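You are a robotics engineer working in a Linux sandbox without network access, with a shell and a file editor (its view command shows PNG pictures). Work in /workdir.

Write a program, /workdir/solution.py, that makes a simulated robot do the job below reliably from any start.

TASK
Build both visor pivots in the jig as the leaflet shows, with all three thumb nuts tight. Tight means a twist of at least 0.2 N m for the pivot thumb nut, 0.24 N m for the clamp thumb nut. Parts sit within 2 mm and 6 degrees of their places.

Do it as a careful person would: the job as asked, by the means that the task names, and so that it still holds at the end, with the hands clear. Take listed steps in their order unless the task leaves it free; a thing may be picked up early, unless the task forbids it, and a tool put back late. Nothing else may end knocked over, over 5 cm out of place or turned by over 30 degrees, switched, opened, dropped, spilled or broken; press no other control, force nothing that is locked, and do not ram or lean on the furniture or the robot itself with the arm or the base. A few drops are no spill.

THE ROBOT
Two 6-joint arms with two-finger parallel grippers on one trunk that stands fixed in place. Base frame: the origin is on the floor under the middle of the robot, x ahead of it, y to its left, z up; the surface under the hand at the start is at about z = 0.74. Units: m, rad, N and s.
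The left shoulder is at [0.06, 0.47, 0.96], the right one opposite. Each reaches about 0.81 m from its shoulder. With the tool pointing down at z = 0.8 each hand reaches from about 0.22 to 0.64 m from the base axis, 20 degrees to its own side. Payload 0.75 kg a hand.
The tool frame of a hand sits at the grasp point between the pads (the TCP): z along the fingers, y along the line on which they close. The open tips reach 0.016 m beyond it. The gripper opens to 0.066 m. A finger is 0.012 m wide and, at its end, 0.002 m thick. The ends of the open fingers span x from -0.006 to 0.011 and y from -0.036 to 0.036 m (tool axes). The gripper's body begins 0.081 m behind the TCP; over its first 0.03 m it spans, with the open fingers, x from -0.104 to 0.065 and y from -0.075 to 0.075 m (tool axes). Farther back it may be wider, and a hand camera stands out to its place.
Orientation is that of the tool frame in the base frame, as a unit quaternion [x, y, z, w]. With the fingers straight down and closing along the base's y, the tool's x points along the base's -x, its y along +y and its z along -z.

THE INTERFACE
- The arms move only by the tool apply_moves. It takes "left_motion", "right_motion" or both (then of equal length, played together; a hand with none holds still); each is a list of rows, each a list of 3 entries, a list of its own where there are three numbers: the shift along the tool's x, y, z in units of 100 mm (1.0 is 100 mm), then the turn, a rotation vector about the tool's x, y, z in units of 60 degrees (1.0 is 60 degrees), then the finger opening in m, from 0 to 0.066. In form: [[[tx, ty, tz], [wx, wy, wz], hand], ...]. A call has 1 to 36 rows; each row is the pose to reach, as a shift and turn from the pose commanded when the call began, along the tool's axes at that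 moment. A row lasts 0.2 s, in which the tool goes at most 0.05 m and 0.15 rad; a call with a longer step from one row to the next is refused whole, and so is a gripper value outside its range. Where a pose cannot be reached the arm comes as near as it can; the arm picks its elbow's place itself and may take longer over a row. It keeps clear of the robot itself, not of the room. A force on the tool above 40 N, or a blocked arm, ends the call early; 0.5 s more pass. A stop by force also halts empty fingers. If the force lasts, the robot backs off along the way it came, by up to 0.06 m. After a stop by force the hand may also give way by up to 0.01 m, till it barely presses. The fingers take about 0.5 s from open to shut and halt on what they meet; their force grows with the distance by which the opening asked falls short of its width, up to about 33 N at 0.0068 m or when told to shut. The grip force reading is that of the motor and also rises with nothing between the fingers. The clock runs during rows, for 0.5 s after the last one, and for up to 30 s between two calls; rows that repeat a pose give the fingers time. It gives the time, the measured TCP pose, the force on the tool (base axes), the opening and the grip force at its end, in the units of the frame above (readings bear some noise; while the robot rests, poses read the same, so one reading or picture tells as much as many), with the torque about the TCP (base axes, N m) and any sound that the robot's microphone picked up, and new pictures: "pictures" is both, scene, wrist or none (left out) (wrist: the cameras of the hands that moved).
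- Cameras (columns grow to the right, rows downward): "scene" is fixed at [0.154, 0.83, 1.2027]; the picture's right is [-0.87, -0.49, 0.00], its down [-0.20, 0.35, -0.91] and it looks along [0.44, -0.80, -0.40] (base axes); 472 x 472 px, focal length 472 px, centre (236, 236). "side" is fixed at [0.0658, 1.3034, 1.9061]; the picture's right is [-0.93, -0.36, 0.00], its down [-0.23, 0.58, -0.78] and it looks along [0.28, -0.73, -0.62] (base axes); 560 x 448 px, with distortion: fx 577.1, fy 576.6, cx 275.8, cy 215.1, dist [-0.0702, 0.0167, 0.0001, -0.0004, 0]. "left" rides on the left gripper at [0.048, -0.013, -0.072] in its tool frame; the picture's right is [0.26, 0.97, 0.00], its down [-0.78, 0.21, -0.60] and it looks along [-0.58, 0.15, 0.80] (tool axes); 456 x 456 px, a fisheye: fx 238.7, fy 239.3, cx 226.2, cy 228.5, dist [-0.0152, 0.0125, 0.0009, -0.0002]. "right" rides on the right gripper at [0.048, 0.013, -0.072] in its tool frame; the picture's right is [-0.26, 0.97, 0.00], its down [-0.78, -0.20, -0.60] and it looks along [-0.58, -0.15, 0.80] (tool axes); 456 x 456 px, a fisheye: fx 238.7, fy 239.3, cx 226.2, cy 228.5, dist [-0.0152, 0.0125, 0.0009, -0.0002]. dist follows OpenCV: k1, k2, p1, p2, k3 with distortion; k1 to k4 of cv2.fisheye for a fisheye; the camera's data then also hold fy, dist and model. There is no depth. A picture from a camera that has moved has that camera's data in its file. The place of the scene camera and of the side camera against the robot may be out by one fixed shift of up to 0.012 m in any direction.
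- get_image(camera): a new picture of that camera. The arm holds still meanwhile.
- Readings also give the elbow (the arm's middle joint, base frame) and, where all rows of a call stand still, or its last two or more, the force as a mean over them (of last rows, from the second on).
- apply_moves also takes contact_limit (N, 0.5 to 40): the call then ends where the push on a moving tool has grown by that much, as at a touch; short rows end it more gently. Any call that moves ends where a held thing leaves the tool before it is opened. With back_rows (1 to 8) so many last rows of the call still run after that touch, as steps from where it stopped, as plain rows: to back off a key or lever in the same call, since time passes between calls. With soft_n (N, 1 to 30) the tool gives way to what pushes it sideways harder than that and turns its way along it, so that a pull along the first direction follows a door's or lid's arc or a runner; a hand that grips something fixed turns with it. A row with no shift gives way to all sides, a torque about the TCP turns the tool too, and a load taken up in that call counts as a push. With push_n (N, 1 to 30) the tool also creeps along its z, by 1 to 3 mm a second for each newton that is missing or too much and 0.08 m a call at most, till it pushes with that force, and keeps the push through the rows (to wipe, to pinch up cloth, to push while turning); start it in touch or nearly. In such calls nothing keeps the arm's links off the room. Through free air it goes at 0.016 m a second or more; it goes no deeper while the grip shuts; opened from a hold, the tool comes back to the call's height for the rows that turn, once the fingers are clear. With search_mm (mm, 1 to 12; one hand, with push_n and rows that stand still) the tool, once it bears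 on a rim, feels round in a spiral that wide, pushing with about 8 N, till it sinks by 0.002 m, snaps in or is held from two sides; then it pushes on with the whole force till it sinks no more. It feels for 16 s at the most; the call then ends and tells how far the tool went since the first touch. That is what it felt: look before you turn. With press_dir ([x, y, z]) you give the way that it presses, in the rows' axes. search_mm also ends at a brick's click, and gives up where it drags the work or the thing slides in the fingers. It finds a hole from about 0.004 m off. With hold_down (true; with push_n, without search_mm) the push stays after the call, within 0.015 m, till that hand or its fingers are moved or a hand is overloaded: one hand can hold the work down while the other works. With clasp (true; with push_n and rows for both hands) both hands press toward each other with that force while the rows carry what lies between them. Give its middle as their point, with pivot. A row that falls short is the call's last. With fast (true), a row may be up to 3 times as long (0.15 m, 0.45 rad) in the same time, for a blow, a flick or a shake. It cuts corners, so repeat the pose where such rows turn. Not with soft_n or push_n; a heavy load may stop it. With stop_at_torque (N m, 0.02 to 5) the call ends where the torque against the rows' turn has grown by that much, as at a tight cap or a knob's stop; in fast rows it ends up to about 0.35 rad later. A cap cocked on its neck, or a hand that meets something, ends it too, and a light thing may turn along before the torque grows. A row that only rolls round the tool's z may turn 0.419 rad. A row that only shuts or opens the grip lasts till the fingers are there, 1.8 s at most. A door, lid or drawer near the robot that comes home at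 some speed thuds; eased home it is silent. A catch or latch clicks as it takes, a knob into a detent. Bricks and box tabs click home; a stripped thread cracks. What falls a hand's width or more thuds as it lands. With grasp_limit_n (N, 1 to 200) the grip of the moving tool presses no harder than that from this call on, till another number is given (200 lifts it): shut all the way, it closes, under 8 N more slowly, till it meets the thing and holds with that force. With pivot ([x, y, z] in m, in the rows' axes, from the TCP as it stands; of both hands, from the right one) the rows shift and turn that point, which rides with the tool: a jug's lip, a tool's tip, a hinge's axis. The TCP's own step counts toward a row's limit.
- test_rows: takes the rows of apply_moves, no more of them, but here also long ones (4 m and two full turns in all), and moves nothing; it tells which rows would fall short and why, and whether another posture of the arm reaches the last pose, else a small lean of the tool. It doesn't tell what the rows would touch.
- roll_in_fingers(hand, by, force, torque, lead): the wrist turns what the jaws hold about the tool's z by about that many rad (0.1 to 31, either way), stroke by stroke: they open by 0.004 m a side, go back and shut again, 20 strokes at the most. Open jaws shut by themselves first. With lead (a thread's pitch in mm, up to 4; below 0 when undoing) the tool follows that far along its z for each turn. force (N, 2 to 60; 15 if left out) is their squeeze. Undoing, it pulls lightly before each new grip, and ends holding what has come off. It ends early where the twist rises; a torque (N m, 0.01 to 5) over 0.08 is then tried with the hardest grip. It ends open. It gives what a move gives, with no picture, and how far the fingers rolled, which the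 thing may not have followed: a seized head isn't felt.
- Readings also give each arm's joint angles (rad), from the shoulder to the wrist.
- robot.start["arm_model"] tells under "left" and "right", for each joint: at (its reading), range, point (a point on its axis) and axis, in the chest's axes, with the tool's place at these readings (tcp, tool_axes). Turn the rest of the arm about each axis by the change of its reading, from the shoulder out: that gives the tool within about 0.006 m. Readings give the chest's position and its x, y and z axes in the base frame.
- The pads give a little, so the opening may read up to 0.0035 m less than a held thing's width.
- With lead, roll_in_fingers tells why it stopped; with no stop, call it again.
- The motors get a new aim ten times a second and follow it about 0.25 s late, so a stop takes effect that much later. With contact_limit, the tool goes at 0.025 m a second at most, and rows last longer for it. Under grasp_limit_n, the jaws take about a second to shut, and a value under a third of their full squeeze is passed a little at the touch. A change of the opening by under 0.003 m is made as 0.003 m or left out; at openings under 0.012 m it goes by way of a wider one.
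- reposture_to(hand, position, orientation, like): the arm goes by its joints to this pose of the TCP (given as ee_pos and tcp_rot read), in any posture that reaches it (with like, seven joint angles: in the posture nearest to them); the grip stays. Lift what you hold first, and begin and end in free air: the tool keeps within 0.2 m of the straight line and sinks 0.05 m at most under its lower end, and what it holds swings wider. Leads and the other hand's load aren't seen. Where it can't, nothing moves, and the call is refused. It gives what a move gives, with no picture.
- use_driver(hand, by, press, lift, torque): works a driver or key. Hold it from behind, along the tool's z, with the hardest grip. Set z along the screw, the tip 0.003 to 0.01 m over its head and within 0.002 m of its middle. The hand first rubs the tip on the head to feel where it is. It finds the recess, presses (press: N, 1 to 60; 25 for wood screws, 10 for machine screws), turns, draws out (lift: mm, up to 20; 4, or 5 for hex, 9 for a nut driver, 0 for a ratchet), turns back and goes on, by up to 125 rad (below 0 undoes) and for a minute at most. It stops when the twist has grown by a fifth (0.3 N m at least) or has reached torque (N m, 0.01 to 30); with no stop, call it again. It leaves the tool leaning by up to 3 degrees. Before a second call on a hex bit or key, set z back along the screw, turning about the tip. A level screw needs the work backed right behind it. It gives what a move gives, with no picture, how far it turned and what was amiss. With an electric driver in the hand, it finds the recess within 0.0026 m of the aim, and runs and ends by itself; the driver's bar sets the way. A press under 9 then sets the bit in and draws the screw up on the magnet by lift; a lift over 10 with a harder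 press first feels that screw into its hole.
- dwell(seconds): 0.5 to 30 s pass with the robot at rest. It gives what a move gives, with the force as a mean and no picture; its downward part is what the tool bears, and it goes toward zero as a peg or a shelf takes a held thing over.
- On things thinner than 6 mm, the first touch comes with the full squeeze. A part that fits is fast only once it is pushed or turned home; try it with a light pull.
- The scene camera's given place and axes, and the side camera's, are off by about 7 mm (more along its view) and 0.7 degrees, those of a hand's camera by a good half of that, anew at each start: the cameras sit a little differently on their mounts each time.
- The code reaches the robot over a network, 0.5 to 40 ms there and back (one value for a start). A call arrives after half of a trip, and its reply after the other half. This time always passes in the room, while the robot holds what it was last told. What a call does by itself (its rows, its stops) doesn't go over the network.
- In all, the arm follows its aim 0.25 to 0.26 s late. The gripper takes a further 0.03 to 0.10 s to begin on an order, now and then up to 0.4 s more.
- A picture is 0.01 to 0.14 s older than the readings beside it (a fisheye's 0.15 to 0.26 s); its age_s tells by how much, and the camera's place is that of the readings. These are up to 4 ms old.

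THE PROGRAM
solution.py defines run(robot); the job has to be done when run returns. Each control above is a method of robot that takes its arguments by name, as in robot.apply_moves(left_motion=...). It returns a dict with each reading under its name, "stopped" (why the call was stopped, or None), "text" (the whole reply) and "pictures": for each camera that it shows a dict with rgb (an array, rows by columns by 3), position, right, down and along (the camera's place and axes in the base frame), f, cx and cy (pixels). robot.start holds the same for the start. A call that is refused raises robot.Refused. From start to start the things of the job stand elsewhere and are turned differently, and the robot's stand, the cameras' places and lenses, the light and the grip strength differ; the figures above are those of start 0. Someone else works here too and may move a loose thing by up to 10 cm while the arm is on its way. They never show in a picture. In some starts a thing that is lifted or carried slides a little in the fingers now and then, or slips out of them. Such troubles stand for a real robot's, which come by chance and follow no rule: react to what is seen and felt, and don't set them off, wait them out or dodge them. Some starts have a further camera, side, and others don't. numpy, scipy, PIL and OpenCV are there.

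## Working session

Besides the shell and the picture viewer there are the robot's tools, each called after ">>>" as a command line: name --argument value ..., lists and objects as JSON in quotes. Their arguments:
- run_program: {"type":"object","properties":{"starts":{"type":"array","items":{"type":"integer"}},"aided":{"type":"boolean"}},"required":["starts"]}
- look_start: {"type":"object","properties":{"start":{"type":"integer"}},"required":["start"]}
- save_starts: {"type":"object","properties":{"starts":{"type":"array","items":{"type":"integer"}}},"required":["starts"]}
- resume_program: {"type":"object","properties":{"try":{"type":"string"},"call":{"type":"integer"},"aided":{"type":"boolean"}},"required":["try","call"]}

Start 0 reads:
time: 0.0
left_ee_pos: [0.2815, 0.0704, 1.0583]
left_tcp_rot: [0.0, 1.0, 0.005, -0.003]
left_ft_force: [0.2, -0.3, 0.0]
left_torque: [0.02, 0.05, 0.01]
left_opening: 0.0661
left_grip_force: 0.0
left_joint angles: [1.065, 0.361, 0.0, 1.082, 0.0, 1.71, 1.063]
left_elbow: [0.138, 0.3288, 1.22]
right_ee_pos: [0.3531, -0.224, 0.9904]
right_tcp_rot: [-0.001, 1.0, -0.004, -0.004]
right_ft_force: [0.1, -0.1, -0.3]
right_torque: [0.01, -0.03, -0.01]
right_opening: 0.0661
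right_grip_force: 0.1
right_joint angles: [0.698, 0.106, 0.0, 1.672, 0.0, 1.375, 0.696]
right_elbow: [0.1302, -0.411, 1.252]
chest position: [0.0, 0.0, 0.9599]
chest axes: [[1.0, 0.0, 0.0], [0.0, 1.0, 0.0], [0.0, 0.0, 1.0]]
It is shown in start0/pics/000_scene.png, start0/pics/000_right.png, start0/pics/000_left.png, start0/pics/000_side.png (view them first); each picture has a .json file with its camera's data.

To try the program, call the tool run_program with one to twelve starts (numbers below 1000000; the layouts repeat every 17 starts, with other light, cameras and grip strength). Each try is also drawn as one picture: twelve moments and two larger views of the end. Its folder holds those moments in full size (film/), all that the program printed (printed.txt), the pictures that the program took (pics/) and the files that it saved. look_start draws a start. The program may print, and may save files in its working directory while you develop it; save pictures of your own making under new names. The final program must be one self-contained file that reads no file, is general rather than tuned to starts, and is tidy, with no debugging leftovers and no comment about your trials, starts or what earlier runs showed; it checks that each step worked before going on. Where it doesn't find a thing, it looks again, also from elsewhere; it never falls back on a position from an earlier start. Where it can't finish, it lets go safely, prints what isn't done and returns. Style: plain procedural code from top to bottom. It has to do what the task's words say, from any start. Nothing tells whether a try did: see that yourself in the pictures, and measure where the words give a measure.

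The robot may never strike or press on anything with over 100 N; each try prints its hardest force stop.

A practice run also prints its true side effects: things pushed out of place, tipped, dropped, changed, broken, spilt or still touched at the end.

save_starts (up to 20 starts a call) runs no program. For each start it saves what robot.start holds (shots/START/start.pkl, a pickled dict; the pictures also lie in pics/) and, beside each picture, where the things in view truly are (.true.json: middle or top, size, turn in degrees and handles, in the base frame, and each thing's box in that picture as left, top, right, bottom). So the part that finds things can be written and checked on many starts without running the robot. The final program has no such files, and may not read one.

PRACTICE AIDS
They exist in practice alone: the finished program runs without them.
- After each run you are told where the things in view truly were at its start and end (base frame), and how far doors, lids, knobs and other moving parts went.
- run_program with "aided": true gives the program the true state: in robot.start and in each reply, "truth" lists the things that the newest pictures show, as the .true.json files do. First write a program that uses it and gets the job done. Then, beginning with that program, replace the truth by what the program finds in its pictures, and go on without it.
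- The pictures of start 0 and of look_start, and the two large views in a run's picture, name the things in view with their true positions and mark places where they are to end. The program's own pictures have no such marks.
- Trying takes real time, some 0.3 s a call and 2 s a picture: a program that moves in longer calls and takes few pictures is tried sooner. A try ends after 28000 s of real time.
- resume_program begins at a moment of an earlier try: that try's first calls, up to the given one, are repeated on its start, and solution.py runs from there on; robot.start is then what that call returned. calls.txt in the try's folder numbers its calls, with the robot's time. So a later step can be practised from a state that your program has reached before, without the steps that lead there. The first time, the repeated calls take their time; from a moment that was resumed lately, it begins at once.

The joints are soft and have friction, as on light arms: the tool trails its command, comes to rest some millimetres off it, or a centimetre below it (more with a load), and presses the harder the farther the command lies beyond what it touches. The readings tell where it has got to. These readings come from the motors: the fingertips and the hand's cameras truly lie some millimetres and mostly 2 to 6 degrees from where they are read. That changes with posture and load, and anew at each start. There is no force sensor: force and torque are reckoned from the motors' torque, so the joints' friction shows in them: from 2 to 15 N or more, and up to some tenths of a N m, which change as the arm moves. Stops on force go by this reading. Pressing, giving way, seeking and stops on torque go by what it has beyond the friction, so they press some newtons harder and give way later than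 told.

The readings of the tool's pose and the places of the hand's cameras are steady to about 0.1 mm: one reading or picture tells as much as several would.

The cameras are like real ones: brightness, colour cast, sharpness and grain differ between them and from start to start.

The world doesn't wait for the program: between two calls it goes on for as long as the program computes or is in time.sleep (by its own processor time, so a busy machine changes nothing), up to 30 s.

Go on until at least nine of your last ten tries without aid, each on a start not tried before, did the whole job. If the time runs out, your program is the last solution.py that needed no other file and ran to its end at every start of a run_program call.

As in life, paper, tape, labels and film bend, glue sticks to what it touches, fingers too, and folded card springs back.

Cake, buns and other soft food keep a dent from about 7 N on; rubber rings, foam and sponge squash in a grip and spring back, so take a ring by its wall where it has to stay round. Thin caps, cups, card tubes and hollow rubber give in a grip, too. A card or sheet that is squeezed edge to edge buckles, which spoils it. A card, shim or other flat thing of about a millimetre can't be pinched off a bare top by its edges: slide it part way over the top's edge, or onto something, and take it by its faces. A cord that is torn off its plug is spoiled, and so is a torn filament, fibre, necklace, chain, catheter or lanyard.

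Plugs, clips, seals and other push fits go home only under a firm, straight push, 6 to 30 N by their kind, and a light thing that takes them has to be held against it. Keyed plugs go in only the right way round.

```bash
cd /workdir; ls -laR . | head -60; cat start0/pics/*.json; nproc; free -g; python3 -c "import cv2, numpy, scipy; print(cv2.__version__, numpy.__version__, scipy.__version__)"
```

```text
.:
total 16
drwxr-xr-x  4 agent agent 4096 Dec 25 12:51 .
drwxr-xr-x 22 root  root  4096 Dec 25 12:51 ..
drwxr-xr-x  2 agent agent 4096 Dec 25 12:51 pics
drwxr-xr-x  3 agent agent 4096 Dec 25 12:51 start0

./pics:
total 8
drwxr-xr-x 2 agent agent 4096 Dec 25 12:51 .
drwxr-xr-x 4 agent agent 4096 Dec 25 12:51 ..

./start0:
total 12
drwxr-xr-x 3 agent agent 4096 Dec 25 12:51 .
drwxr-xr-x 4 agent agent 4096 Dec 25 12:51 ..
drwxr-xr-x 2 agent agent 4096 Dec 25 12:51 pics

./start0/pics:
total 1320
drwxr-xr-x 2 agent agent   4096 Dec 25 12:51 .
drwxr-xr-x 3 agent agent   4096 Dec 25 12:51 ..
-rw-r--r-- 1 agent agent    275 Jan  1  1970 000_left.json
-rw-r--r-- 1 agent agent 313124 Jan  1  1970 000_left.png
-rw-r--r-- 1 agent agent    278 Jan  1  1970 000_right.json
-rw-r--r-- 1 agent agent 282521 Jan  1  1970 000_right.png
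-rw-r--r-- 1 agent agent    195 Jan  1  1970 000_scene.json
-rw-r--r-- 1 agent agent 356840 Jan  1  1970 000_scene.png
-rw-r--r-- 1 agent agent    277 Jan  1  1970 000_side.json
-rw-r--r-- 1 agent agent 365293 Jan  1  1970 000_side.png
{"position": [0.2334, 0.0567, 1.1307], "right": [-0.2547, 0.9669, 0.0116], "down": [0.7795, 0.1981, 0.5942], "along": [0.5723, 0.1603, -0.8042], "f": 238.7, "cx": 226.2, "cy": 228.5, "fy": 239.3, "dist": [-0.0152, 0.0125, 0.0009, -0.0002], "model": "fisheye", "age_s": 0.188}{"position": [0.3048, -0.2099, 1.0626], "right": [0.2548, 0.9669, -0.0093], "down": [0.7802, -0.1999, 0.5927], "along": [0.5714, -0.1582, -0.8053], "f": 238.7, "cx": 226.2, "cy": 228.5, "fy": 239.3, "dist": [-0.0152, 0.0125, 0.0009, -0.0002], "model": "fisheye", "age_s": 0.187}{"position": [0.154, 0.83, 1.2027], "right": [-0.8745, -0.4851, 0.0], "down": [-0.1962, 0.3536, -0.9146], "along": [0.4437, -0.7997, -0.4044], "f": 472.5, "cx": 236.0, "cy": 236.0, "age_s": 0.13}{"position": [0.0658, 1.3034, 1.9061], "right": [-0.9319, -0.3628, 0.0], "down": [-0.2254, 0.579, -0.7835], "along": [0.2843, -0.7302, -0.6213], "f": 577.1, "cx": 275.8, "cy": 215.1, "fy": 576.6, "dist": [-0.0702, 0.0167, 0.0001, -0.0004, 0], "model": "radial", "age_s": 0.101}2
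               total        used        free      shared  buff/cache   available
Mem:               3           0           3           0           0           3
Swap:              0           0           0
4.12.0 2.3.5 1.16.1
```

View /workdir/start0/pics/000_scene.png

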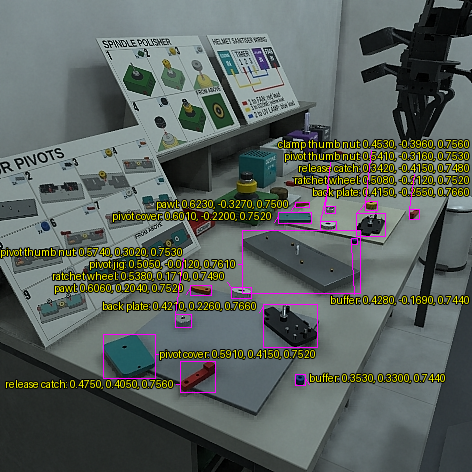

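View /workdir/start0/pics/000_right.png

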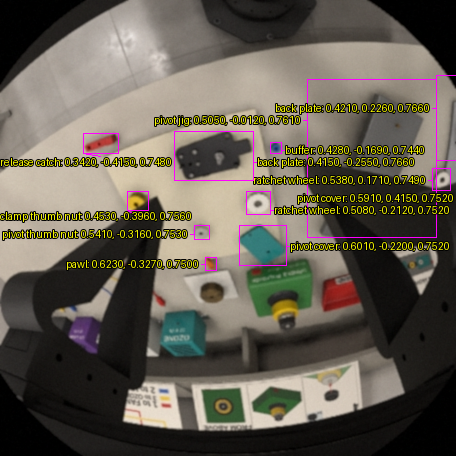

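View /workdir/start0/pics/000_left.png

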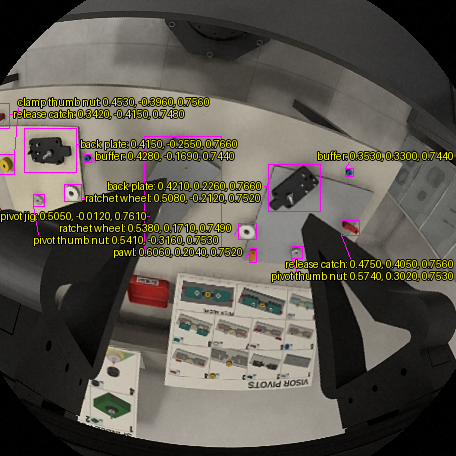

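View /workdir/start0/pics/000_side.png

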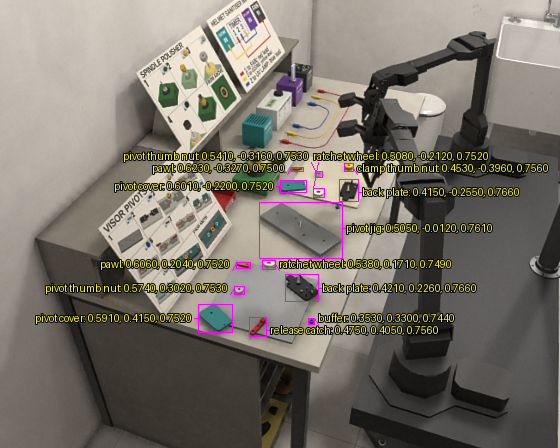

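>>> save_starts --starts '[0,1,2,3,4,5,6,7,8,9,10,11,12,13,14,15,16]'

```text
shots/0: start.pkl, pics/000_scene.true.json, pics/000_right.true.json, pics/000_left.true.json, pics/000_side.true.json
shots/1: start.pkl, pics/000_scene.true.json, pics/000_right.true.json, pics/000_left.true.json, pics/000_side.true.json
shots/2: start.pkl, pics/000_scene.true.json, pics/000_right.true.json, pics/000_left.true.json, pics/000_side.true.json
shots/3: start.pkl, pics/000_scene.true.json, pics/000_right.true.json, pics/000_left.true.json, pics/000_side.true.json
shots/4: start.pkl, pics/000_scene.true.json, pics/000_right.true.json, pics/000_left.true.json, pics/000_side.true.json
shots/5: start.pkl, pics/000_scene.true.json, pics/000_right.true.json, pics/000_left.true.json, pics/000_side.true.json
shots/6: start.pkl, pics/000_scene.true.json, pics/000_right.true.json, pics/000_left.true.json, pics/000_side.true.json
shots/7: start.pkl, pics/000_scene.true.json, pics/000_right.true.json, pics/000_left.true.json, pics/000_side.true.json
shots/8: start.pkl, pics/000_scene.true.json, pics/000_right.true.json, pics/000_left.true.json, pics/000_side.true.json
shots/9: start.pkl, pics/000_scene.true.json, pics/000_right.true.json, pics/000_left.true.json, pics/000_side.true.json
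shots/10: start.pkl, pics/000_scene.true.json, pics/000_right.true.json, pics/000_left.true.json, pics/000_side.true.json
shots/11: start.pkl, pics/000_scene.true.json, pics/000_right.true.json, pics/000_left.true.json, pics/000_side.true.json
shots/12: start.pkl, pics/000_scene.true.json, pics/000_right.true.json, pics/000_left.true.json, pics/000_side.true.json
shots/13: start.pkl, pics/000_scene.true.json, pics/000_right.true.json, pics/000_left.true.json, pics/000_side.true.json
shots/14: start.pkl, pics/000_scene.true.json, pics/000_right.true.json, pics/000_left.true.json, pics/000_side.true.json
shots/15: start.pkl, pics/000_scene.true.json, pics/000_right.true.json, pics/000_left.true.json, pics/000_side.true.json
shots/16: start.pkl, pics/000_scene.true.json, pics/000_right.true.json, pics/000_left.true.json, pics/000_side.true.json
```

```bash
cd /workdir; ls shots/0 shots/0/pics; cat shots/0/pics/000_scene.true.json; echo; python3 -c "
import pickle
d=pickle.load(open('shots/0/start.pkl','rb'))
for k,v in d.items():
    if k=='pictures':
        for c,p in v.items(): print(c,{a:(b if a!='rgb' else b.shape) for a,b in p.items()})
    else: print(k,repr(v))
"; for i in $(seq 0 16); do ls shots/$i/pics/*.png | wc -l; done
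```

```text
shots/0:
pics
start.pkl

shots/0/pics:
000_left.json
000_left.png
000_left.true.json
000_right.json
000_right.png
000_right.true.json
000_scene.json
000_scene.png
000_scene.true.json
000_side.json
000_side.png
000_side.true.json
{"time_s": 0.0, "things": [{"name": "pivot jig", "centre": [0.505, -0.012, 0.761], "size": [0.26, 0.1, 0.043], "yaw": -24.0, "tilt": 0, "foot_top_z": [0.74, 0.783], "box": [242, 230, 360, 293]}, {"name": "back plate", "centre": [0.421, 0.226, 0.766], "size": [0.104, 0.055, 0.037], "yaw": 151.0, "tilt": 0, "foot_top_z": [0.748, 0.785], "box": [263, 304, 317, 347]}, {"name": "ratchet wheel", "centre": [0.538, 0.171, 0.749], "size": [0.037, 0.037, 0.009], "yaw": 94.0, "tilt": 16, "foot_top_z": [0.74, 0.759], "box": [231, 287, 251, 298]}, {"name": "pawl", "centre": [0.606, 0.204, 0.752], "size": [0.04, 0.012, 0.009], "yaw": -171.0, "tilt": 0, "foot_top_z": [0.748, 0.757], "box": [190, 285, 211, 295]}, {"name": "buffer", "centre": [0.353, 0.33, 0.744], "size": [0.013, 0.012, 0.009], "yaw": -162.0, "tilt": 0, "foot_top_z": [0.74, 0.749], "box": [295, 374, 305, 385]}, {"name": "release catch", "centre": [0.475, 0.405, 0.756], "size": [0.056, 0.012, 0.016], "yaw": -106.0, "tilt": 0, "foot_top_z": [0.748, 0.764], "box": [180, 361, 215, 392]}, {"name": "pivot cover", "centre": [0.591, 0.415, 0.752], "size": [0.084, 0.055, 0.008], "yaw": 154.0, "tilt": 0, "foot_top_z": [0.748, 0.756], "box": [103, 334, 155, 378]}, {"name": "back plate", "centre": [0.415, -0.255, 0.766], "size": [0.104, 0.055, 0.037], "yaw": -88.0, "tilt": 0, "foot_top_z": [0.748, 0.785], "box": [356, 213, 385, 236]}, {"name": "ratchet wheel", "centre": [0.508, -0.212, 0.752], "size": [0.037, 0.037, 0.009], "yaw": 160.0, "tilt": 0, "foot_top_z": [0.748, 0.757], "box": [320, 221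, 336, 230]}, {"name": "pawl", "centre": [0.623, -0.327, 0.75], "size": [0.04, 0.012, 0.009], "yaw": -1.0, "tilt": 17, "foot_top_z": [0.74, 0.76], "box": [295, 202, 309, 207]}, {"name": "buffer", "centre": [0.428, -0.169, 0.744], "size": [0.013, 0.012, 0.009], "yaw": 65.0, "tilt": 0, "foot_top_z": [0.74, 0.749], "box": [351, 238, 357, 244]}, {"name": "release catch", "centre": [0.342, -0.415, 0.748], "size": [0.056, 0.012, 0.016], "yaw": 85.0, "tilt": 0, "foot_top_z": [0.74, 0.756], "box": [409, 209, 419, 219]}, {"name": "pivot cover", "centre": [0.601, -0.22, 0.752], "size": [0.084, 0.055, 0.008], "yaw": -154.0, "tilt": 0, "foot_top_z": [0.748, 0.756], "box": [278, 212, 311, 223]}, {"name": "pivot thumb nut", "centre": [0.574, 0.302, 0.753], "size": [0.026, 0.026, 0.011], "yaw": 87.0, "tilt": 0, "foot_top_z": [0.748, 0.759], "box": [175, 314, 191, 327]}, {"name": "pivot thumb nut", "centre": [0.541, -0.316, 0.753], "size": [0.026, 0.026, 0.011], "yaw": 155.0, "tilt": 0, "foot_top_z": [0.748, 0.759], "box": [325, 206, 335, 213]}, {"name": "clamp thumb nut", "centre": [0.453, -0.396, 0.756], "size": [0.032, 0.032, 0.016], "yaw": -89.0, "tilt": 0, "foot_top_z": [0.748, 0.764], "box": [365, 201, 377, 210]}]}
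stopped None
text 'time: 0.0\nleft_ee_pos: [0.2815, 0.0704, 1.0583]\nleft_tcp_rot: [0.0, 1.0, 0.005, -0.003]\nleft_ft_force: [0.2, -0.3, 0.0]\nleft_torque: [0.02, 0.05, 0.01]\nleft_opening: 0.0661\nleft_grip_force: 0.0\nleft_joint angles: [1.065, 0.361, 0.0, 1.082, 0.0, 1.71, 1.063]\nleft_elbow: [0.138, 0.3288, 1.22]\nright_ee_pos: [0.3531, -0.224, 0.9904]\nright_tcp_rot: [-0.001, 1.0, -0.004, -0.004]\nright_ft_force: [0.1, -0.1, -0.3]\nright_torque: [0.01, -0.03, -0.01]\nright_opening: 0.0661\nright_grip_force: 0.1\nright_joint angles: [0.698, 0.106, 0.0, 1.672, 0.0, 1.375, 0.696]\nright_elbow: [0.1302, -0.411, 1.252]\nchest position: [0.0, 0.0, 0.9599]\nchest axes: [[1.0, 0.0, 0.0], [0.0, 1.0, 0.0], [0.0, 0.0, 1.0]]'
time 0.0
left_ee_pos [0.2815, 0.0704, 1.0583]
left_tcp_rot [0.0, 1.0, 0.005, -0.003]
left_ft_force [0.2, -0.3, 0.0]
left_torque [0.02, 0.05, 0.01]
left_opening 0.0661
left_grip_force 0.0
left_joint angles [1.065, 0.361, 0.0, 1.082, 0.0, 1.71, 1.063]
left_elbow [0.138, 0.3288, 1.22]
right_ee_pos [0.3531, -0.224, 0.9904]
right_tcp_rot [-0.001, 1.0, -0.004, -0.004]
right_ft_force [0.1, -0.1, -0.3]
right_torque [0.01, -0.03, -0.01]
right_opening 0.0661
right_grip_force 0.1
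right_joint angles [0.698, 0.106, 0.0, 1.672, 0.0, 1.375, 0.696]
right_elbow [0.1302, -0.411, 1.252]
chest position [0.0, 0.0, 0.9599]
chest axes [[1.0, 0.0, 0.0], [0.0, 1.0, 0.0], [0.0, 0.0, 1.0]]
scene {'position': array([0.154 , 0.83  , 1.2027]), 'right': array([-0.8745, -0.4851,  0.    ]), 'down': array([-0.1962,  0.3536, -0.9146]), 'along': array([ 0.4437, -0.7997, -0.4044]), 'f': 472.5, 'cx': 236.0, 'cy': 236.0, 'age_s': 0.13, 'rgb': (472, 472, 3)}
right {'position': array([ 0.3048, -0.2099,  1.0626]), 'right': array([ 0.2548,  0.9669, -0.0093]), 'down': array([ 0.7802, -0.1999,  0.5927]), 'along': array([ 0.5714, -0.1582, -0.8053]), 'f': 238.7, 'cx': 226.2, 'cy': 228.5, 'fy': 239.3, 'dist': array([-0.0152,  0.0125,  0.0009, -0.0002]), 'model': 'fisheye', 'age_s': 0.187, 'rgb': (456, 456, 3)}
left {'position': array([0.2334, 0.0567, 1.1307]), 'right': array([-0.2547,  0.9669,  0.0116]), 'down': array([0.7795, 0.1981, 0.5942]), 'along': array([ 0.5723,  0.1603, -0.8042]), 'f': 238.7, 'cx': 226.2, 'cy': 228.5, 'fy': 239.3, 'dist': array([-0.0152,  0.0125,  0.0009, -0.0002]), 'model': 'fisheye', 'age_s': 0.188, 'rgb': (456, 456, 3)}
side {'position': array([0.0658, 1.3034, 1.9061]), 'right': array([-0.9319, -0.3628,  0.    ]), 'down': array([-0.2254,  0.579 , -0.7835]), 'along': array([ 0.2843, -0.7302, -0.6213]), 'f': 577.1, 'cx': 275.8, 'cy': 215.1, 'fy': 576.6, 'dist': array([-0.0702,  0.0167,  0.0001, -0.0004,  0.    ]), 'model': 'radial', 'age_s': 0.101, 'rgb': (448, 560, 3)}
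arm_model {'left': {'at': [1.06413, 0.36128, 0.0, 1.08141, 0.00087, 1.7113, 1.06308], 'range': [[-3.05433, 3.05433], [-1.81514, 1.22173], [0.0, 0.0], [0.03491, 3.10669], [-3.05433, 3.05433], [-1.8326, 2.19911], [-3.05433, 3.05433]], 'point': [[0.06, 0.47, -0.048], [0.06, 0.47, 0.0], [0.06, 0.47, 0.0], [0.1385, 0.3285, 0.2596], [0.2347, 0.1551, 0.2851], [0.2829, 0.0684, 0.2979], [0.2822, 0.0695, 0.1931]], 'axis': [[0.0, 0.0, -1.0], [0.8744, 0.4852, 0.0], [0.0, 0.0, 0.0], [0.8744, 0.4852, 0.0], [-0.4812, 0.8672, -0.1277], [0.8745, 0.4851, -0.0008], [0.0067, -0.0104, 0.9999]], 'slides': [False, False, False, False, False, False, False], 'tcp': [0.2816, 0.0705, 0.0982], 'tool_axes': [[-1.0, 0.0004, 0.0059], [0.0004, 0.9999, 0.0104], [-0.0059, 0.0104, -0.9999]]}, 'right': {'at': [0.69883, 0.10699, 0.0, 1.67133, -0.0007, 1.37445, 0.69586], 'range': [[-3.05433, 3.05433], [-1.81514, 1.22173], [0.0, 0.0], [0.03491, 3.10669], [-3.05433, 3.05433], [-1.8326, 2.19911], [-3.05433, 3.05433]], 'point': [[0.06, -0.47, -0.0481], [0.06, -0.47, 0.0], [0.06, -0.47, 0.0], [0.1299, -0.4113, 0.2919], [0.2797, -0.2854, 0.2507], [0.3546, -0.2224, 0.2301], [0.3538, -0.2232, 0.1254]], 'axis': [[0.0, 0.0, 1.0], [-0.6433, 0.7656, 0.0], [0.0, 0.0, 0.0], [-0.6433, 0.7656, 0.0], [0.7492, 0.6295, -0.206], [-0.6434, 0.7655, -0.0007], [-0.0082, -0.0077, -0.9999]], 'slides': [False, False, False, False, False, False, False], 'tcp': [0.3531, -0.224, 0.0304], 'tool_axes': [[-1.0, -0.0023, 0.0074], [-0.0024, 1.0, -0.0077], [-0.0074, -0.0077, -0.9999]]}}
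4
4
4
4
4
4
4
4
4
4
4
4
4
4
4
4
4
```

```bash
cd /workdir; mkdir -p w; cat > w/mont.py <<'E'
import sys,cv2,numpy as np
def mont(files,out,cols=3,scale=1.0):
    ims=[cv2.imread(f) if isinstance(f,str) else f for f in files]
    ims=[cv2.resize(i,None,fx=scale,fy=scale,interpolation=cv2.INTER_CUBIC if scale>1 else cv2.INTER_AREA) for i in ims]
    h=max(i.shape[0] for i in ims);w=max(i.shape[1] for i in ims)
    rows=(len(ims)+cols-1)//cols
    M=np.zeros((rows*h,cols*w,3),np.uint8)
    for k,i in enumerate(ims):
        M[k//cols*h:k//cols*h+i.shape[0],k%cols*w:k%cols*w+i.shape[1]]=i
    cv2.imwrite(out,M)
if __name__=='__main__':
    mont(sys.argv[4:],sys.argv[1],int(sys.argv[2]),float(sys.argv[3]))
E
python3 w/mont.py w/a.png 3 1 shots/{0,1,2,3,4,5,6,7,8}/pics/000_scene.png; python3 w/mont.py w/b.png 3 1 shots/{0,1,2,3,4,5,6,7,8}/pics/000_left.png
```

```text
(no output)
```

View /workdir/w/a.png

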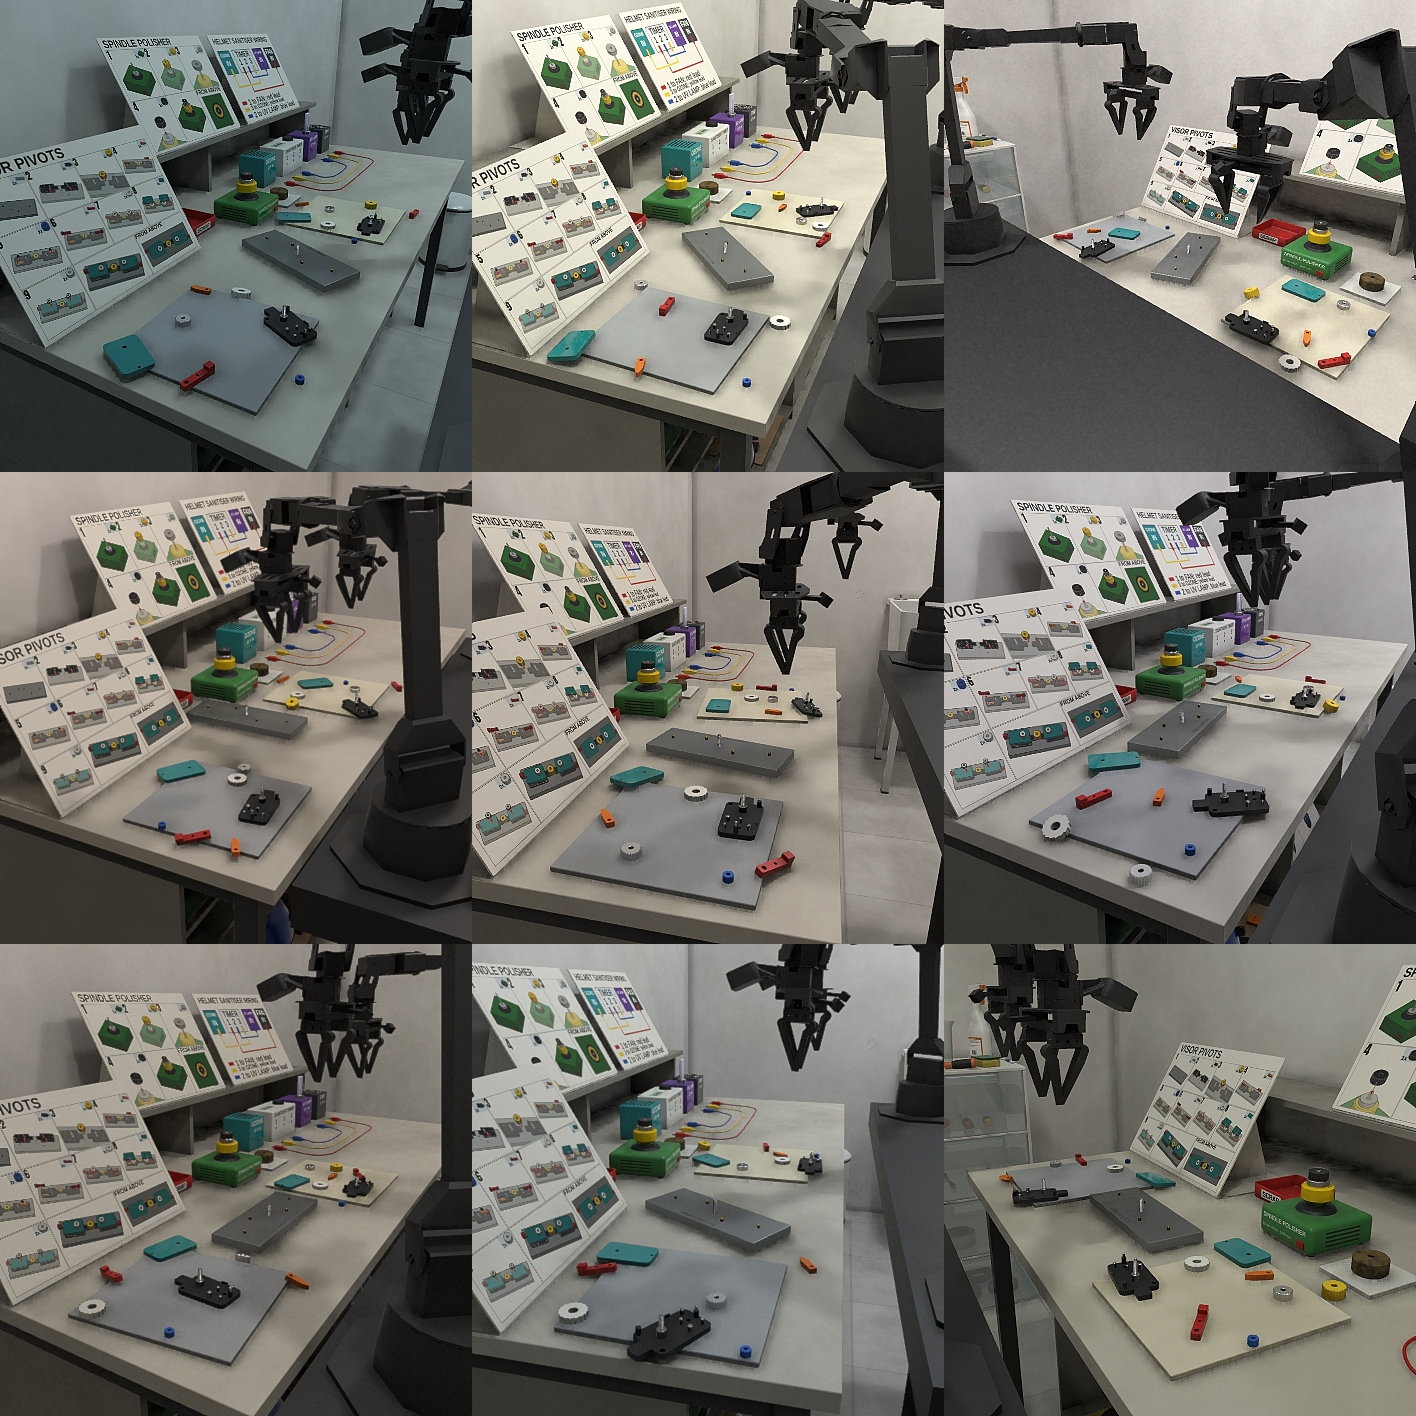

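View /workdir/w/b.png

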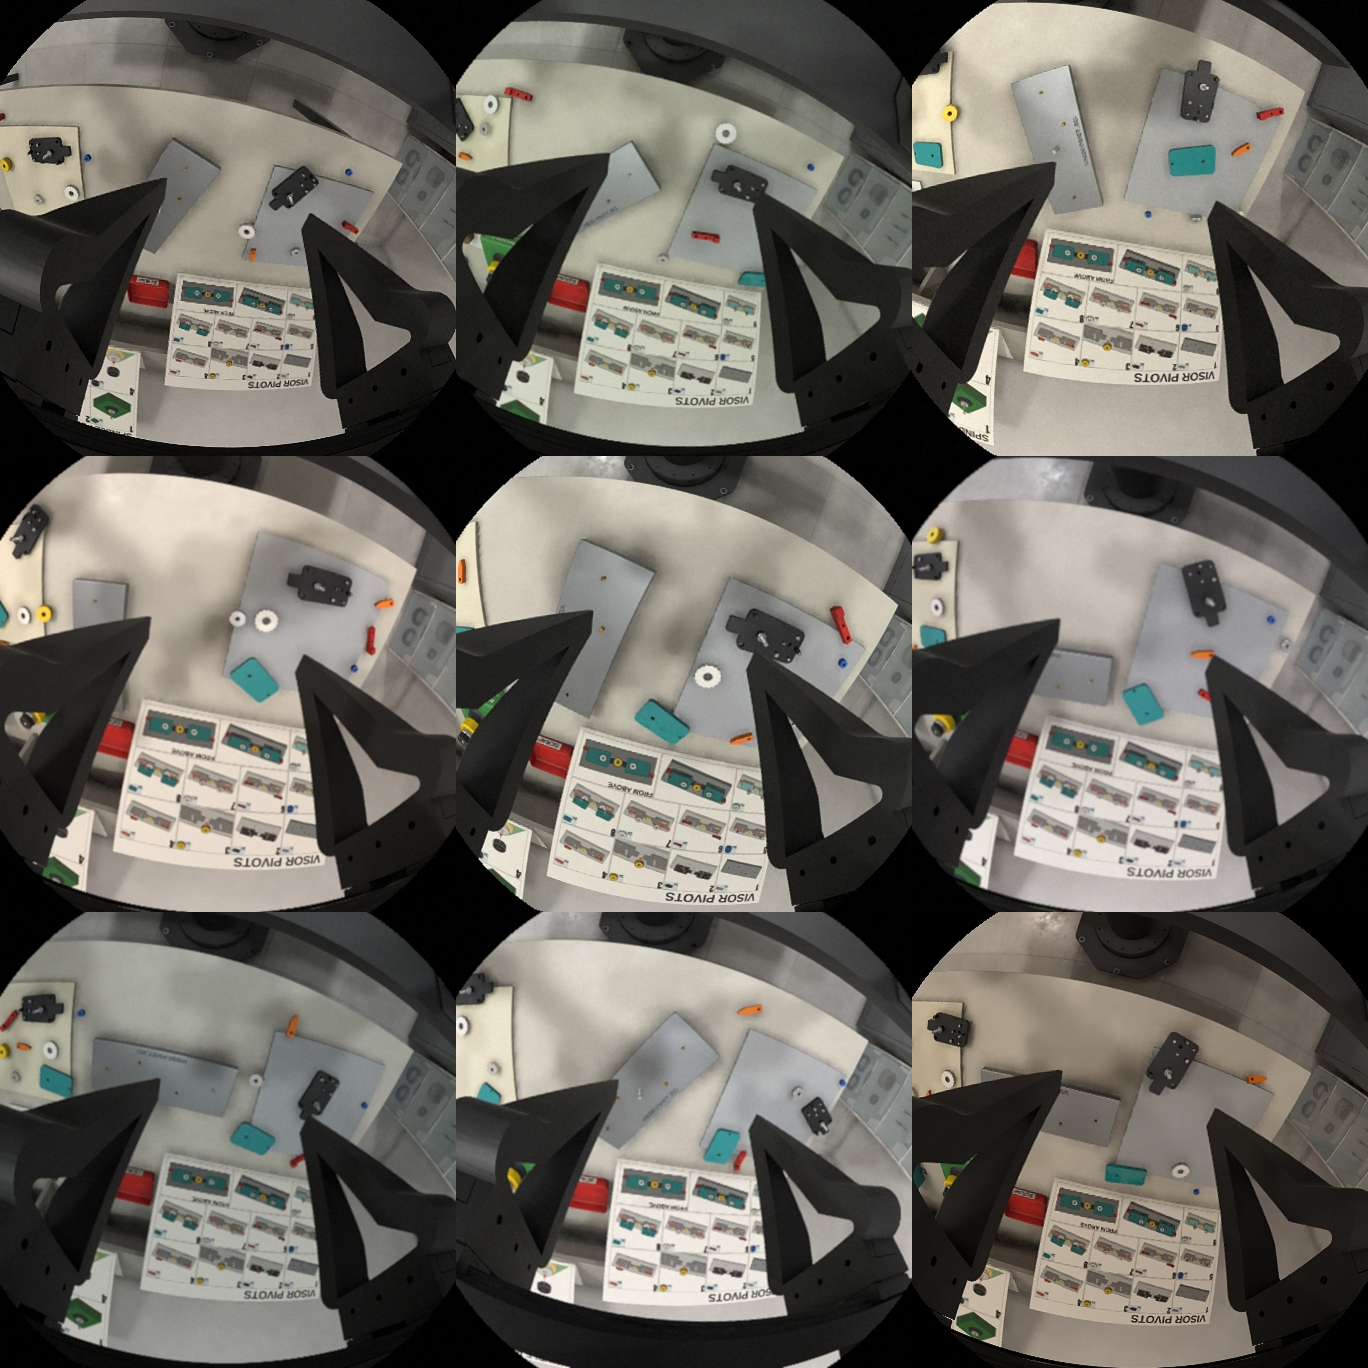

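```bash
cd /workdir; cat > w/tab.py <<'E'
import json,glob,pickle
for s in range(17):
    T={}
    for f in glob.glob(f'shots/{s}/pics/*.true.json'):
        for t in json.load(open(f))['things']:
            T[(t['name'],tuple(t['centre']))]=t
    d=pickle.load(open(f'shots/{s}/start.pkl','rb'))
    print('---',s,len(T),d['left_ee_pos'],d['right_ee_pos'],d['arm_model']['left']['point'][1],d['chest position'])
    print(' | '.join(f"{t['name'].replace('pivot ','')[:7]} {t['centre'][0]:.3f},{t['centre'][1]:.3f},{t['foot_top_z'][0]:.3f} y{t['yaw']:.0f}"+(f" T{t['tilt']}" if t['tilt'] else '') for k,t in sorted(T.items())))
    if s==0: print({t['name']:t['size'] for t in T.values()})
E
python3 w/tab.py
```

```text
--- 0 16 [0.2815, 0.0704, 1.0583] [0.3531, -0.224, 0.9904] [0.06, 0.47, 0.0] [0.0, 0.0, 0.9599]
back pl 0.415,-0.255,0.748 y-88 | back pl 0.421,0.226,0.748 y151 | buffer 0.353,0.330,0.740 y-162 | buffer 0.428,-0.169,0.740 y65 | clamp t 0.453,-0.396,0.748 y-89 | pawl 0.606,0.204,0.748 y-171 | pawl 0.623,-0.327,0.740 y-1 T17 | cover 0.591,0.415,0.748 y154 | cover 0.601,-0.220,0.748 y-154 | jig 0.505,-0.012,0.740 y-24 | thumb n 0.541,-0.316,0.748 y155 | thumb n 0.574,0.302,0.748 y87 | ratchet 0.508,-0.212,0.748 y160 | ratchet 0.538,0.171,0.740 y94 T16 | release 0.342,-0.415,0.740 y85 | release 0.475,0.405,0.748 y-106
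{'pivot jig': [0.26, 0.1, 0.043], 'back plate': [0.104, 0.055, 0.037], 'ratchet wheel': [0.037, 0.037, 0.009], 'pawl': [0.04, 0.012, 0.009], 'buffer': [0.013, 0.012, 0.009], 'release catch': [0.056, 0.012, 0.016], 'pivot cover': [0.084, 0.055, 0.008], 'pivot thumb nut': [0.026, 0.026, 0.011], 'clamp thumb nut': [0.032, 0.032, 0.016]}
--- 1 16 [0.2841, 0.0585, 1.0558] [0.2609, -0.1272, 1.0791] [0.06, 0.47, 0.0] [0.0001, -0.0, 0.96]
back pl 0.354,-0.375,0.748 y42 | back pl 0.371,0.209,0.748 y89 | buffer 0.293,0.338,0.740 y39 | buffer 0.552,-0.422,0.748 y-33 | clamp t 0.471,-0.426,0.748 y46 | pawl 0.441,-0.355,0.748 y-95 | pawl 0.455,0.374,0.748 y-73 | cover 0.515,-0.304,0.748 y-93 | cover 0.586,0.359,0.739 y-83 T12 | jig 0.476,-0.048,0.740 y134 | thumb n 0.374,-0.289,0.748 y-162 | thumb n 0.583,0.125,0.740 y44 | ratchet 0.295,0.154,0.740 y95 | ratchet 0.325,-0.274,0.748 y-3 | release 0.304,-0.215,0.740 y-103 | release 0.496,0.191,0.748 y96
--- 2 16 [0.3833, 0.294, 1.0715] [0.3482, -0.0625, 0.9776] [0.06, 0.47, 0.0] [-0.0, -0.0, 0.9601]
back pl 0.333,0.404,0.748 y9 | back pl 0.337,-0.093,0.748 y-87 | buffer 0.478,-0.268,0.748 y78 | buffer 0.588,0.392,0.740 y-140 | clamp t 0.439,-0.025,0.738 y-8 T28 | pawl 0.379,-0.190,0.748 y25 | pawl 0.406,0.516,0.748 y139 | cover 0.455,0.434,0.748 y-68 | cover 0.530,-0.100,0.748 y-91 | jig 0.481,0.202,0.740 y-156 | thumb n 0.531,-0.190,0.748 y-89 | thumb n 0.571,0.489,0.737 y117 T29 | ratchet 0.307,-0.198,0.740 y93 | ratchet 0.544,0.578,0.737 y143 T25 | release 0.318,0.542,0.748 y-55 | release 0.353,-0.254,0.748 y-32
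--- 3 16 [0.3739, 0.1885, 1.0262] [0.3387, -0.1025, 1.0293] [0.06, 0.47, 0.0] [0.0, 0.0002, 0.9602]
back pl 0.339,-0.173,0.748 y142 | back pl 0.349,0.329,0.748 y98 | buffer 0.419,-0.326,0.748 y-177 | buffer 0.465,0.459,0.748 y54 | clamp t 0.485,-0.127,0.738 y-16 T21 | pawl 0.331,0.457,0.748 y121 | pawl 0.578,-0.287,0.740 y66 T21 | cover 0.489,-0.286,0.748 y43 | cover 0.539,0.284,0.748 y56 | jig 0.546,-0.005,0.740 y0 | thumb n 0.383,-0.287,0.748 y174 | thumb n 0.435,0.222,0.748 y-5 | ratchet 0.427,0.266,0.748 y92 | ratchet 0.496,-0.186,0.748 y-99 | release 0.300,-0.378,0.740 y123 | release 0.402,0.465,0.740 y32 T22
--- 4 16 [0.3889, 0.1532, 0.9576] [0.3105, -0.1715, 1.0693] [0.06, 0.47, 0.0] [0.0001, -0.0001, 0.96]
back pl 0.360,-0.275,0.739 y113 T13 | back pl 0.425,0.263,0.748 y90 | buffer 0.408,-0.436,0.740 y69 | buffer 0.417,0.400,0.748 y76 | clamp t 0.550,-0.390,0.748 y-87 | pawl 0.433,-0.212,0.748 y-5 | pawl 0.607,0.313,0.748 y130 | cover 0.565,-0.230,0.748 y-85 | cover 0.616,0.176,0.740 y69 T8 | jig 0.507,0.035,0.740 y-13 | thumb n 0.446,-0.310,0.748 y-172 | thumb n 0.543,0.381,0.748 y-74 | ratchet 0.499,-0.310,0.748 y157 | ratchet 0.505,0.213,0.748 y88 | release 0.367,0.364,0.740 y-126 T16 | release 0.474,-0.411,0.748 y175
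--- 5 16 [0.3387, 0.1017, 1.033] [0.4437, -0.259, 0.9877] [0.06, 0.47, 0.0] [-0.0001, -0.0, 0.9601]
back pl 0.325,0.203,0.748 y-144 | back pl 0.365,-0.305,0.748 y-88 | buffer 0.300,-0.391,0.740 y-99 | buffer 0.322,0.328,0.748 y171 | clamp t 0.304,-0.295,0.739 y9 T20 | pawl 0.421,0.235,0.748 y109 | pawl 0.561,-0.392,0.748 y-54 | cover 0.520,-0.305,0.748 y-92 | cover 0.549,0.168,0.748 y-139 | jig 0.531,-0.032,0.740 y-84 | thumb n 0.353,0.388,0.740 y-111 | thumb n 0.382,-0.394,0.748 y99 | ratchet 0.445,-0.280,0.748 y-90 | ratchet 0.494,0.369,0.737 y128 T26 | release 0.389,-0.484,0.740 y-19 T22 | release 0.498,0.285,0.748 y74
--- 6 16 [0.3279, 0.1349, 1.0606] [0.3707, -0.1941, 1.0237] [0.06, 0.47, 0.0] [0.0001, -0.0001, 0.9599]
back pl 0.365,-0.205,0.748 y-88 | back pl 0.418,0.337,0.748 y176 | buffer 0.370,-0.116,0.740 y-137 | buffer 0.396,0.451,0.748 y11 | clamp t 0.459,-0.322,0.748 y-33 | pawl 0.311,0.240,0.740 y-1 T13 | pawl 0.446,-0.257,0.748 y-94 | cover 0.514,-0.173,0.748 y79 | cover 0.546,0.255,0.748 y76 | jig 0.460,0.050,0.740 y-90 | thumb n 0.422,0.217,0.737 y-42 T23 | thumb n 0.520,-0.295,0.748 y-90 | ratchet 0.445,-0.180,0.748 y-90 | ratchet 0.522,0.462,0.748 y76 | release 0.391,-0.297,0.748 y-49 | release 0.567,0.378,0.740 y-20 T16
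--- 7 16 [0.3316, 0.1246, 1.0339] [0.3223, -0.1472, 1.035] [0.06, 0.47, 0.0] [0.0, -0.0001, 0.9599]
back pl 0.316,-0.227,0.748 y-89 | back pl 0.440,0.474,0.748 y-122 | buffer 0.306,-0.342,0.740 y126 | buffer 0.346,0.482,0.748 y-116 | clamp t 0.588,-0.335,0.738 y34 T14 | pawl 0.293,0.242,0.740 y122 | pawl 0.392,-0.298,0.748 y147 | cover 0.542,-0.213,0.748 y145 | cover 0.557,0.288,0.748 y178 | jig 0.464,0.109,0.740 y149 | thumb n 0.400,0.387,0.748 y78 | thumb n 0.463,-0.178,0.748 y92 | ratchet 0.381,-0.251,0.748 y-1 | ratchet 0.565,0.457,0.748 y-79 | release 0.434,-0.358,0.748 y103 | release 0.585,0.341,0.740 y6 T12
--- 8 16 [0.3343, 0.1181, 1.0361] [0.3232, -0.1445, 1.0087] [0.06, 0.47, 0.0] [0.0001, 0.0002, 0.9601]
back pl 0.382,0.187,0.748 y170 | back pl 0.396,-0.219,0.748 y83 | buffer 0.454,-0.419,0.748 y163 | buffer 0.637,0.355,0.740 y-24 | clamp t 0.622,-0.366,0.740 y-55 | pawl 0.350,0.343,0.738 y-68 T37 | pawl 0.554,-0.290,0.748 y-21 | cover 0.577,-0.213,0.748 y94 | cover 0.625,0.183,0.740 y98 T10 | jig 0.510,0.000,0.740 y-90 | thumb n 0.472,0.383,0.748 y3 | thumb n 0.551,-0.348,0.748 y-90 | ratchet 0.497,-0.218,0.748 y-121 | ratchet 0.577,0.286,0.748 y-143 | release 0.418,-0.361,0.748 y49 | release 0.532,0.383,0.748 y87
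--- 9 16 [0.4222, 0.2651, 1.0015] [0.3363, -0.1104, 1.0214] [0.06, 0.47, 0.0] [0.0001, -0.0001, 0.9601]
back pl 0.345,-0.116,0.748 y156 | back pl 0.453,0.326,0.748 y-166 | buffer 0.304,0.328,0.740 y-81 | buffer 0.476,-0.340,0.740 y121 | clamp t 0.433,-0.344,0.740 y104 | pawl 0.315,0.294,0.748 y-18 | pawl 0.465,-0.237,0.748 y46 | cover 0.534,-0.135,0.748 y90 | cover 0.583,0.403,0.740 y-91 T10 | jig 0.460,0.118,0.740 y-126 | thumb n 0.311,0.370,0.736 y122 T43 | thumb n 0.537,-0.222,0.748 y-17 | ratchet 0.383,-0.217,0.748 y156 | ratchet 0.490,0.521,0.748 y121 | release 0.298,-0.208,0.740 y89 | release 0.303,0.442,0.740 y-154 T12
--- 10 16 [0.3612, 0.2116, 1.0558] [0.2843, -0.0566, 1.0678] [0.06, 0.47, 0.0] [0.0001, -0.0, 0.9602]
back pl 0.342,0.511,0.748 y-54 | back pl 0.386,-0.082,0.748 y84 | buffer 0.358,0.370,0.748 y128 | buffer 0.543,-0.272,0.748 y2 | clamp t 0.557,-0.025,0.739 y-101 T23 | pawl 0.334,0.324,0.740 y167 T90 | pawl 0.376,-0.195,0.748 y101 | cover 0.479,0.328,0.739 y-145 T9 | cover 0.557,-0.191,0.748 y-159 | jig 0.420,0.074,0.740 y176 | thumb n 0.312,-0.190,0.738 y168 T32 | thumb n 0.570,0.562,0.740 y-154 | ratchet 0.449,-0.077,0.748 y-91 | ratchet 0.589,0.460,0.740 y20 | release 0.309,-0.293,0.740 y47 T10 | release 0.457,0.582,0.748 y-132
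--- 11 16 [0.345, 0.2368, 1.0436] [0.3387, -0.1027, 1.0217] [0.06, 0.47, 0.0] [-0.0, 0.0, 0.96]
back pl 0.379,-0.083,0.748 y-126 | back pl 0.381,0.355,0.748 y-106 | buffer 0.528,0.526,0.748 y96 | buffer 0.538,-0.028,0.740 y-79 | clamp t 0.528,-0.257,0.748 y-106 | pawl 0.341,0.504,0.740 y92 | pawl 0.469,-0.168,0.748 y166 | cover 0.562,-0.106,0.748 y-91 | cover 0.596,0.450,0.748 y168 | jig 0.513,0.084,0.740 y-163 | thumb n 0.522,0.574,0.748 y86 | thumb n 0.563,-0.196,0.748 y-89 | ratchet 0.474,-0.073,0.748 y-124 | ratchet 0.611,0.544,0.748 y-41 | release 0.376,-0.222,0.748 y115 | release 0.489,0.401,0.748 y30
--- 12 16 [0.2886, 0.0291, 1.0434] [0.3574, -0.2177, 1.0574] [0.06, 0.47, 0.0] [-0.0002, -0.0, 0.96]
back pl 0.318,-0.301,0.748 y139 | back pl 0.349,0.137,0.748 y175 | buffer 0.290,0.252,0.740 y-89 | buffer 0.319,-0.216,0.740 y-165 | clamp t 0.320,-0.464,0.748 y38 | pawl 0.313,-0.391,0.748 y5 | pawl 0.547,0.388,0.740 y151 | cover 0.511,0.298,0.748 y-91 | cover 0.537,-0.319,0.748 y-94 | jig 0.428,-0.132,0.740 y175 | thumb n 0.411,0.316,0.748 y37 | thumb n 0.419,-0.378,0.748 y-46 | ratchet 0.296,0.205,0.740 y10 | ratchet 0.420,-0.289,0.748 y-92 | release 0.415,-0.440,0.748 y-5 | release 0.460,0.265,0.748 y85
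--- 13 16 [0.3712, 0.1933, 1.0037] [0.3328, -0.1199, 1.0292] [0.06, 0.47, 0.0] [-0.0001, -0.0001, 0.96]
back pl 0.288,0.293,0.748 y-107 | back pl 0.314,-0.169,0.748 y-94 | buffer 0.319,-0.332,0.748 y73 | buffer 0.517,0.266,0.740 y40 | clamp t 0.386,-0.345,0.748 y51 | pawl 0.289,0.448,0.748 y-177 | pawl 0.508,-0.151,0.748 y-156 | cover 0.466,-0.249,0.748 y60 | cover 0.524,0.441,0.740 y-160 T8 | jig 0.425,0.089,0.740 y158 | thumb n 0.289,-0.247,0.748 y-94 | thumb n 0.307,0.394,0.748 y-178 | ratchet 0.277,0.520,0.748 y-173 | ratchet 0.396,-0.152,0.748 y-96 | release 0.255,-0.342,0.740 y83 T13 | release 0.387,0.434,0.748 y-9
--- 14 16 [0.3517, 0.2269, 1.0418] [0.3337, -0.1169, 0.979] [0.06, 0.47, 0.0] [0.0, 0.0002, 0.9602]
back pl 0.356,0.385,0.748 y-135 | back pl 0.397,-0.161,0.748 y-166 | buffer 0.414,0.603,0.740 y157 T180 | buffer 0.519,-0.241,0.748 y87 | clamp t 0.475,-0.287,0.737 y-65 T24 | pawl 0.566,-0.192,0.740 y-87 | pawl 0.586,0.517,0.740 y3 | cover 0.497,-0.109,0.748 y-93 | cover 0.520,0.405,0.748 y88 | jig 0.473,0.122,0.740 y119 | thumb n 0.496,-0.199,0.748 y-91 | thumb n 0.587,0.468,0.740 y-147 | ratchet 0.423,-0.083,0.748 y-91 | ratchet 0.427,0.505,0.748 y-177 | release 0.304,-0.251,0.748 y37 | release 0.487,0.322,0.740 y-174
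--- 15 16 [0.2779, 0.0842, 1.0605] [0.2662, -0.1151, 1.0834] [0.06, 0.47, 0.0] [-0.0001, 0.0, 0.9599]
back pl 0.327,-0.204,0.748 y-102 | back pl 0.432,0.376,0.748 y-46 | buffer 0.330,-0.386,0.740 y28 | buffer 0.428,0.216,0.740 y70 | clamp t 0.508,-0.375,0.748 y-15 | pawl 0.392,0.283,0.748 y-136 | pawl 0.395,-0.272,0.748 y-18 | cover 0.505,0.244,0.739 y-167 T12 | cover 0.534,-0.192,0.748 y-12 | jig 0.484,0.027,0.740 y5 | thumb n 0.368,0.463,0.748 y-173 | thumb n 0.523,-0.298,0.748 y41 | ratchet 0.449,-0.176,0.748 y-105 | ratchet 0.580,0.421,0.740 y58 | release 0.311,0.483,0.748 y135 | release 0.409,-0.397,0.740 y78
--- 16 16 [0.3374, 0.1072, 1.0354] [0.359, -0.2152, 1.0283] [0.06, 0.47, 0.0] [0.0, 0.0001, 0.96]
back pl 0.333,-0.175,0.748 y122 | back pl 0.340,0.279,0.748 y-103 | buffer 0.432,0.216,0.740 y36 | buffer 0.477,-0.387,0.740 y29 | clamp t 0.320,-0.387,0.738 y-19 T19 | pawl 0.365,-0.270,0.748 y-89 | pawl 0.420,0.280,0.748 y-65 | cover 0.542,0.315,0.748 y60 | cover 0.571,-0.300,0.739 y-79 T13 | jig 0.460,0.050,0.740 y-90 | thumb n 0.401,-0.284,0.748 y177 | thumb n 0.462,0.374,0.748 y96 | ratchet 0.445,-0.180,0.748 y-90 | ratchet 0.485,0.471,0.748 y36 | release 0.342,0.465,0.748 y-102 | release 0.367,-0.330,0.748 y0
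```

```bash
cd /workdir; cat > w/cam.py <<'E'
import numpy as np, cv2, pickle, json
def rays(c,px):
    px=np.asarray(px,float).reshape(-1,1,2)
    K=np.array([[c['f'],0,c['cx']],[0,c.get('fy',c['f']),c['cy']],[0,0,1.]])
    if c.get('model')=='fisheye': n=cv2.fisheye.undistortPoints(px,K,np.array(c['dist'],float))
    else: n=cv2.undistortPoints(px,K,np.array(c.get('dist',[0,0,0,0,0]),float))
    n=n.reshape(-1,2)
    R=np.array([c['right'],c['down'],c['along']],float)
    d=np.c_[n,np.ones(len(n))]@R
    return d/np.linalg.norm(d,axis=1)[:,None]
def proj(c,P):
    R=np.array([c['right'],c['down'],c['along']],float)
    q=(np.asarray(P,float).reshape(-1,3)-np.array(c['position']))@R.T
    K=np.array([[c['f'],0,c['cx']],[0,c.get('fy',c['f']),c['cy']],[0,0,1.]])
    if c.get('model')=='fisheye':
        r=np.hypot(q[:,0],q[:,1]);th=np.arctan2(r,q[:,2]);k=c['dist']
        td=th*(1+k[0]*th**2+k[1]*th**4+k[2]*th**6+k[3]*th**8)
        s=td/np.maximum(r,1e-12)
        return np.c_[K[0,0]*q[:,0]*s+K[0,2],K[1,1]*q[:,1]*s+K[1,2]]
    return cv2.projectPoints(q,np.zeros(3),np.zeros(3),K,np.array(c.get('dist',[0,0,0,0,0]),float))[0].reshape(-1,2)
def onz(c,px,z):
    d=rays(c,px);p=np.array(c['position'])
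    return p+d*((z-p[2])/d[:,2])[:,None]
def tri(obs):
    A=np.zeros((3,3));b=np.zeros(3)
    for c,px in obs:
        d=rays(c,px)[0];M=np.eye(3)-np.outer(d,d);A+=M;b+=M@np.array(c['position'])
    return np.linalg.solve(A,b)
def start(s): return pickle.load(open(f'/workdir/shots/{s}/start.pkl','rb'))
E
python3 -c "
import sys;sys.path.insert(0,'w')
from cam import *
P=start(0)['pictures']
print(onz(P['scene'],[(42,345),(200,255)],0.74))
print(tri([(P['scene'],(137,125)),(P['left'],(165,385))]))
"; cat > w/look.py <<'E'
E
```

```text
[[0.72354724 0.43980545 0.74      ]
 [0.68095007 0.04496293 0.74      ]]
[0.8092615  0.06398737 0.99805791]
```

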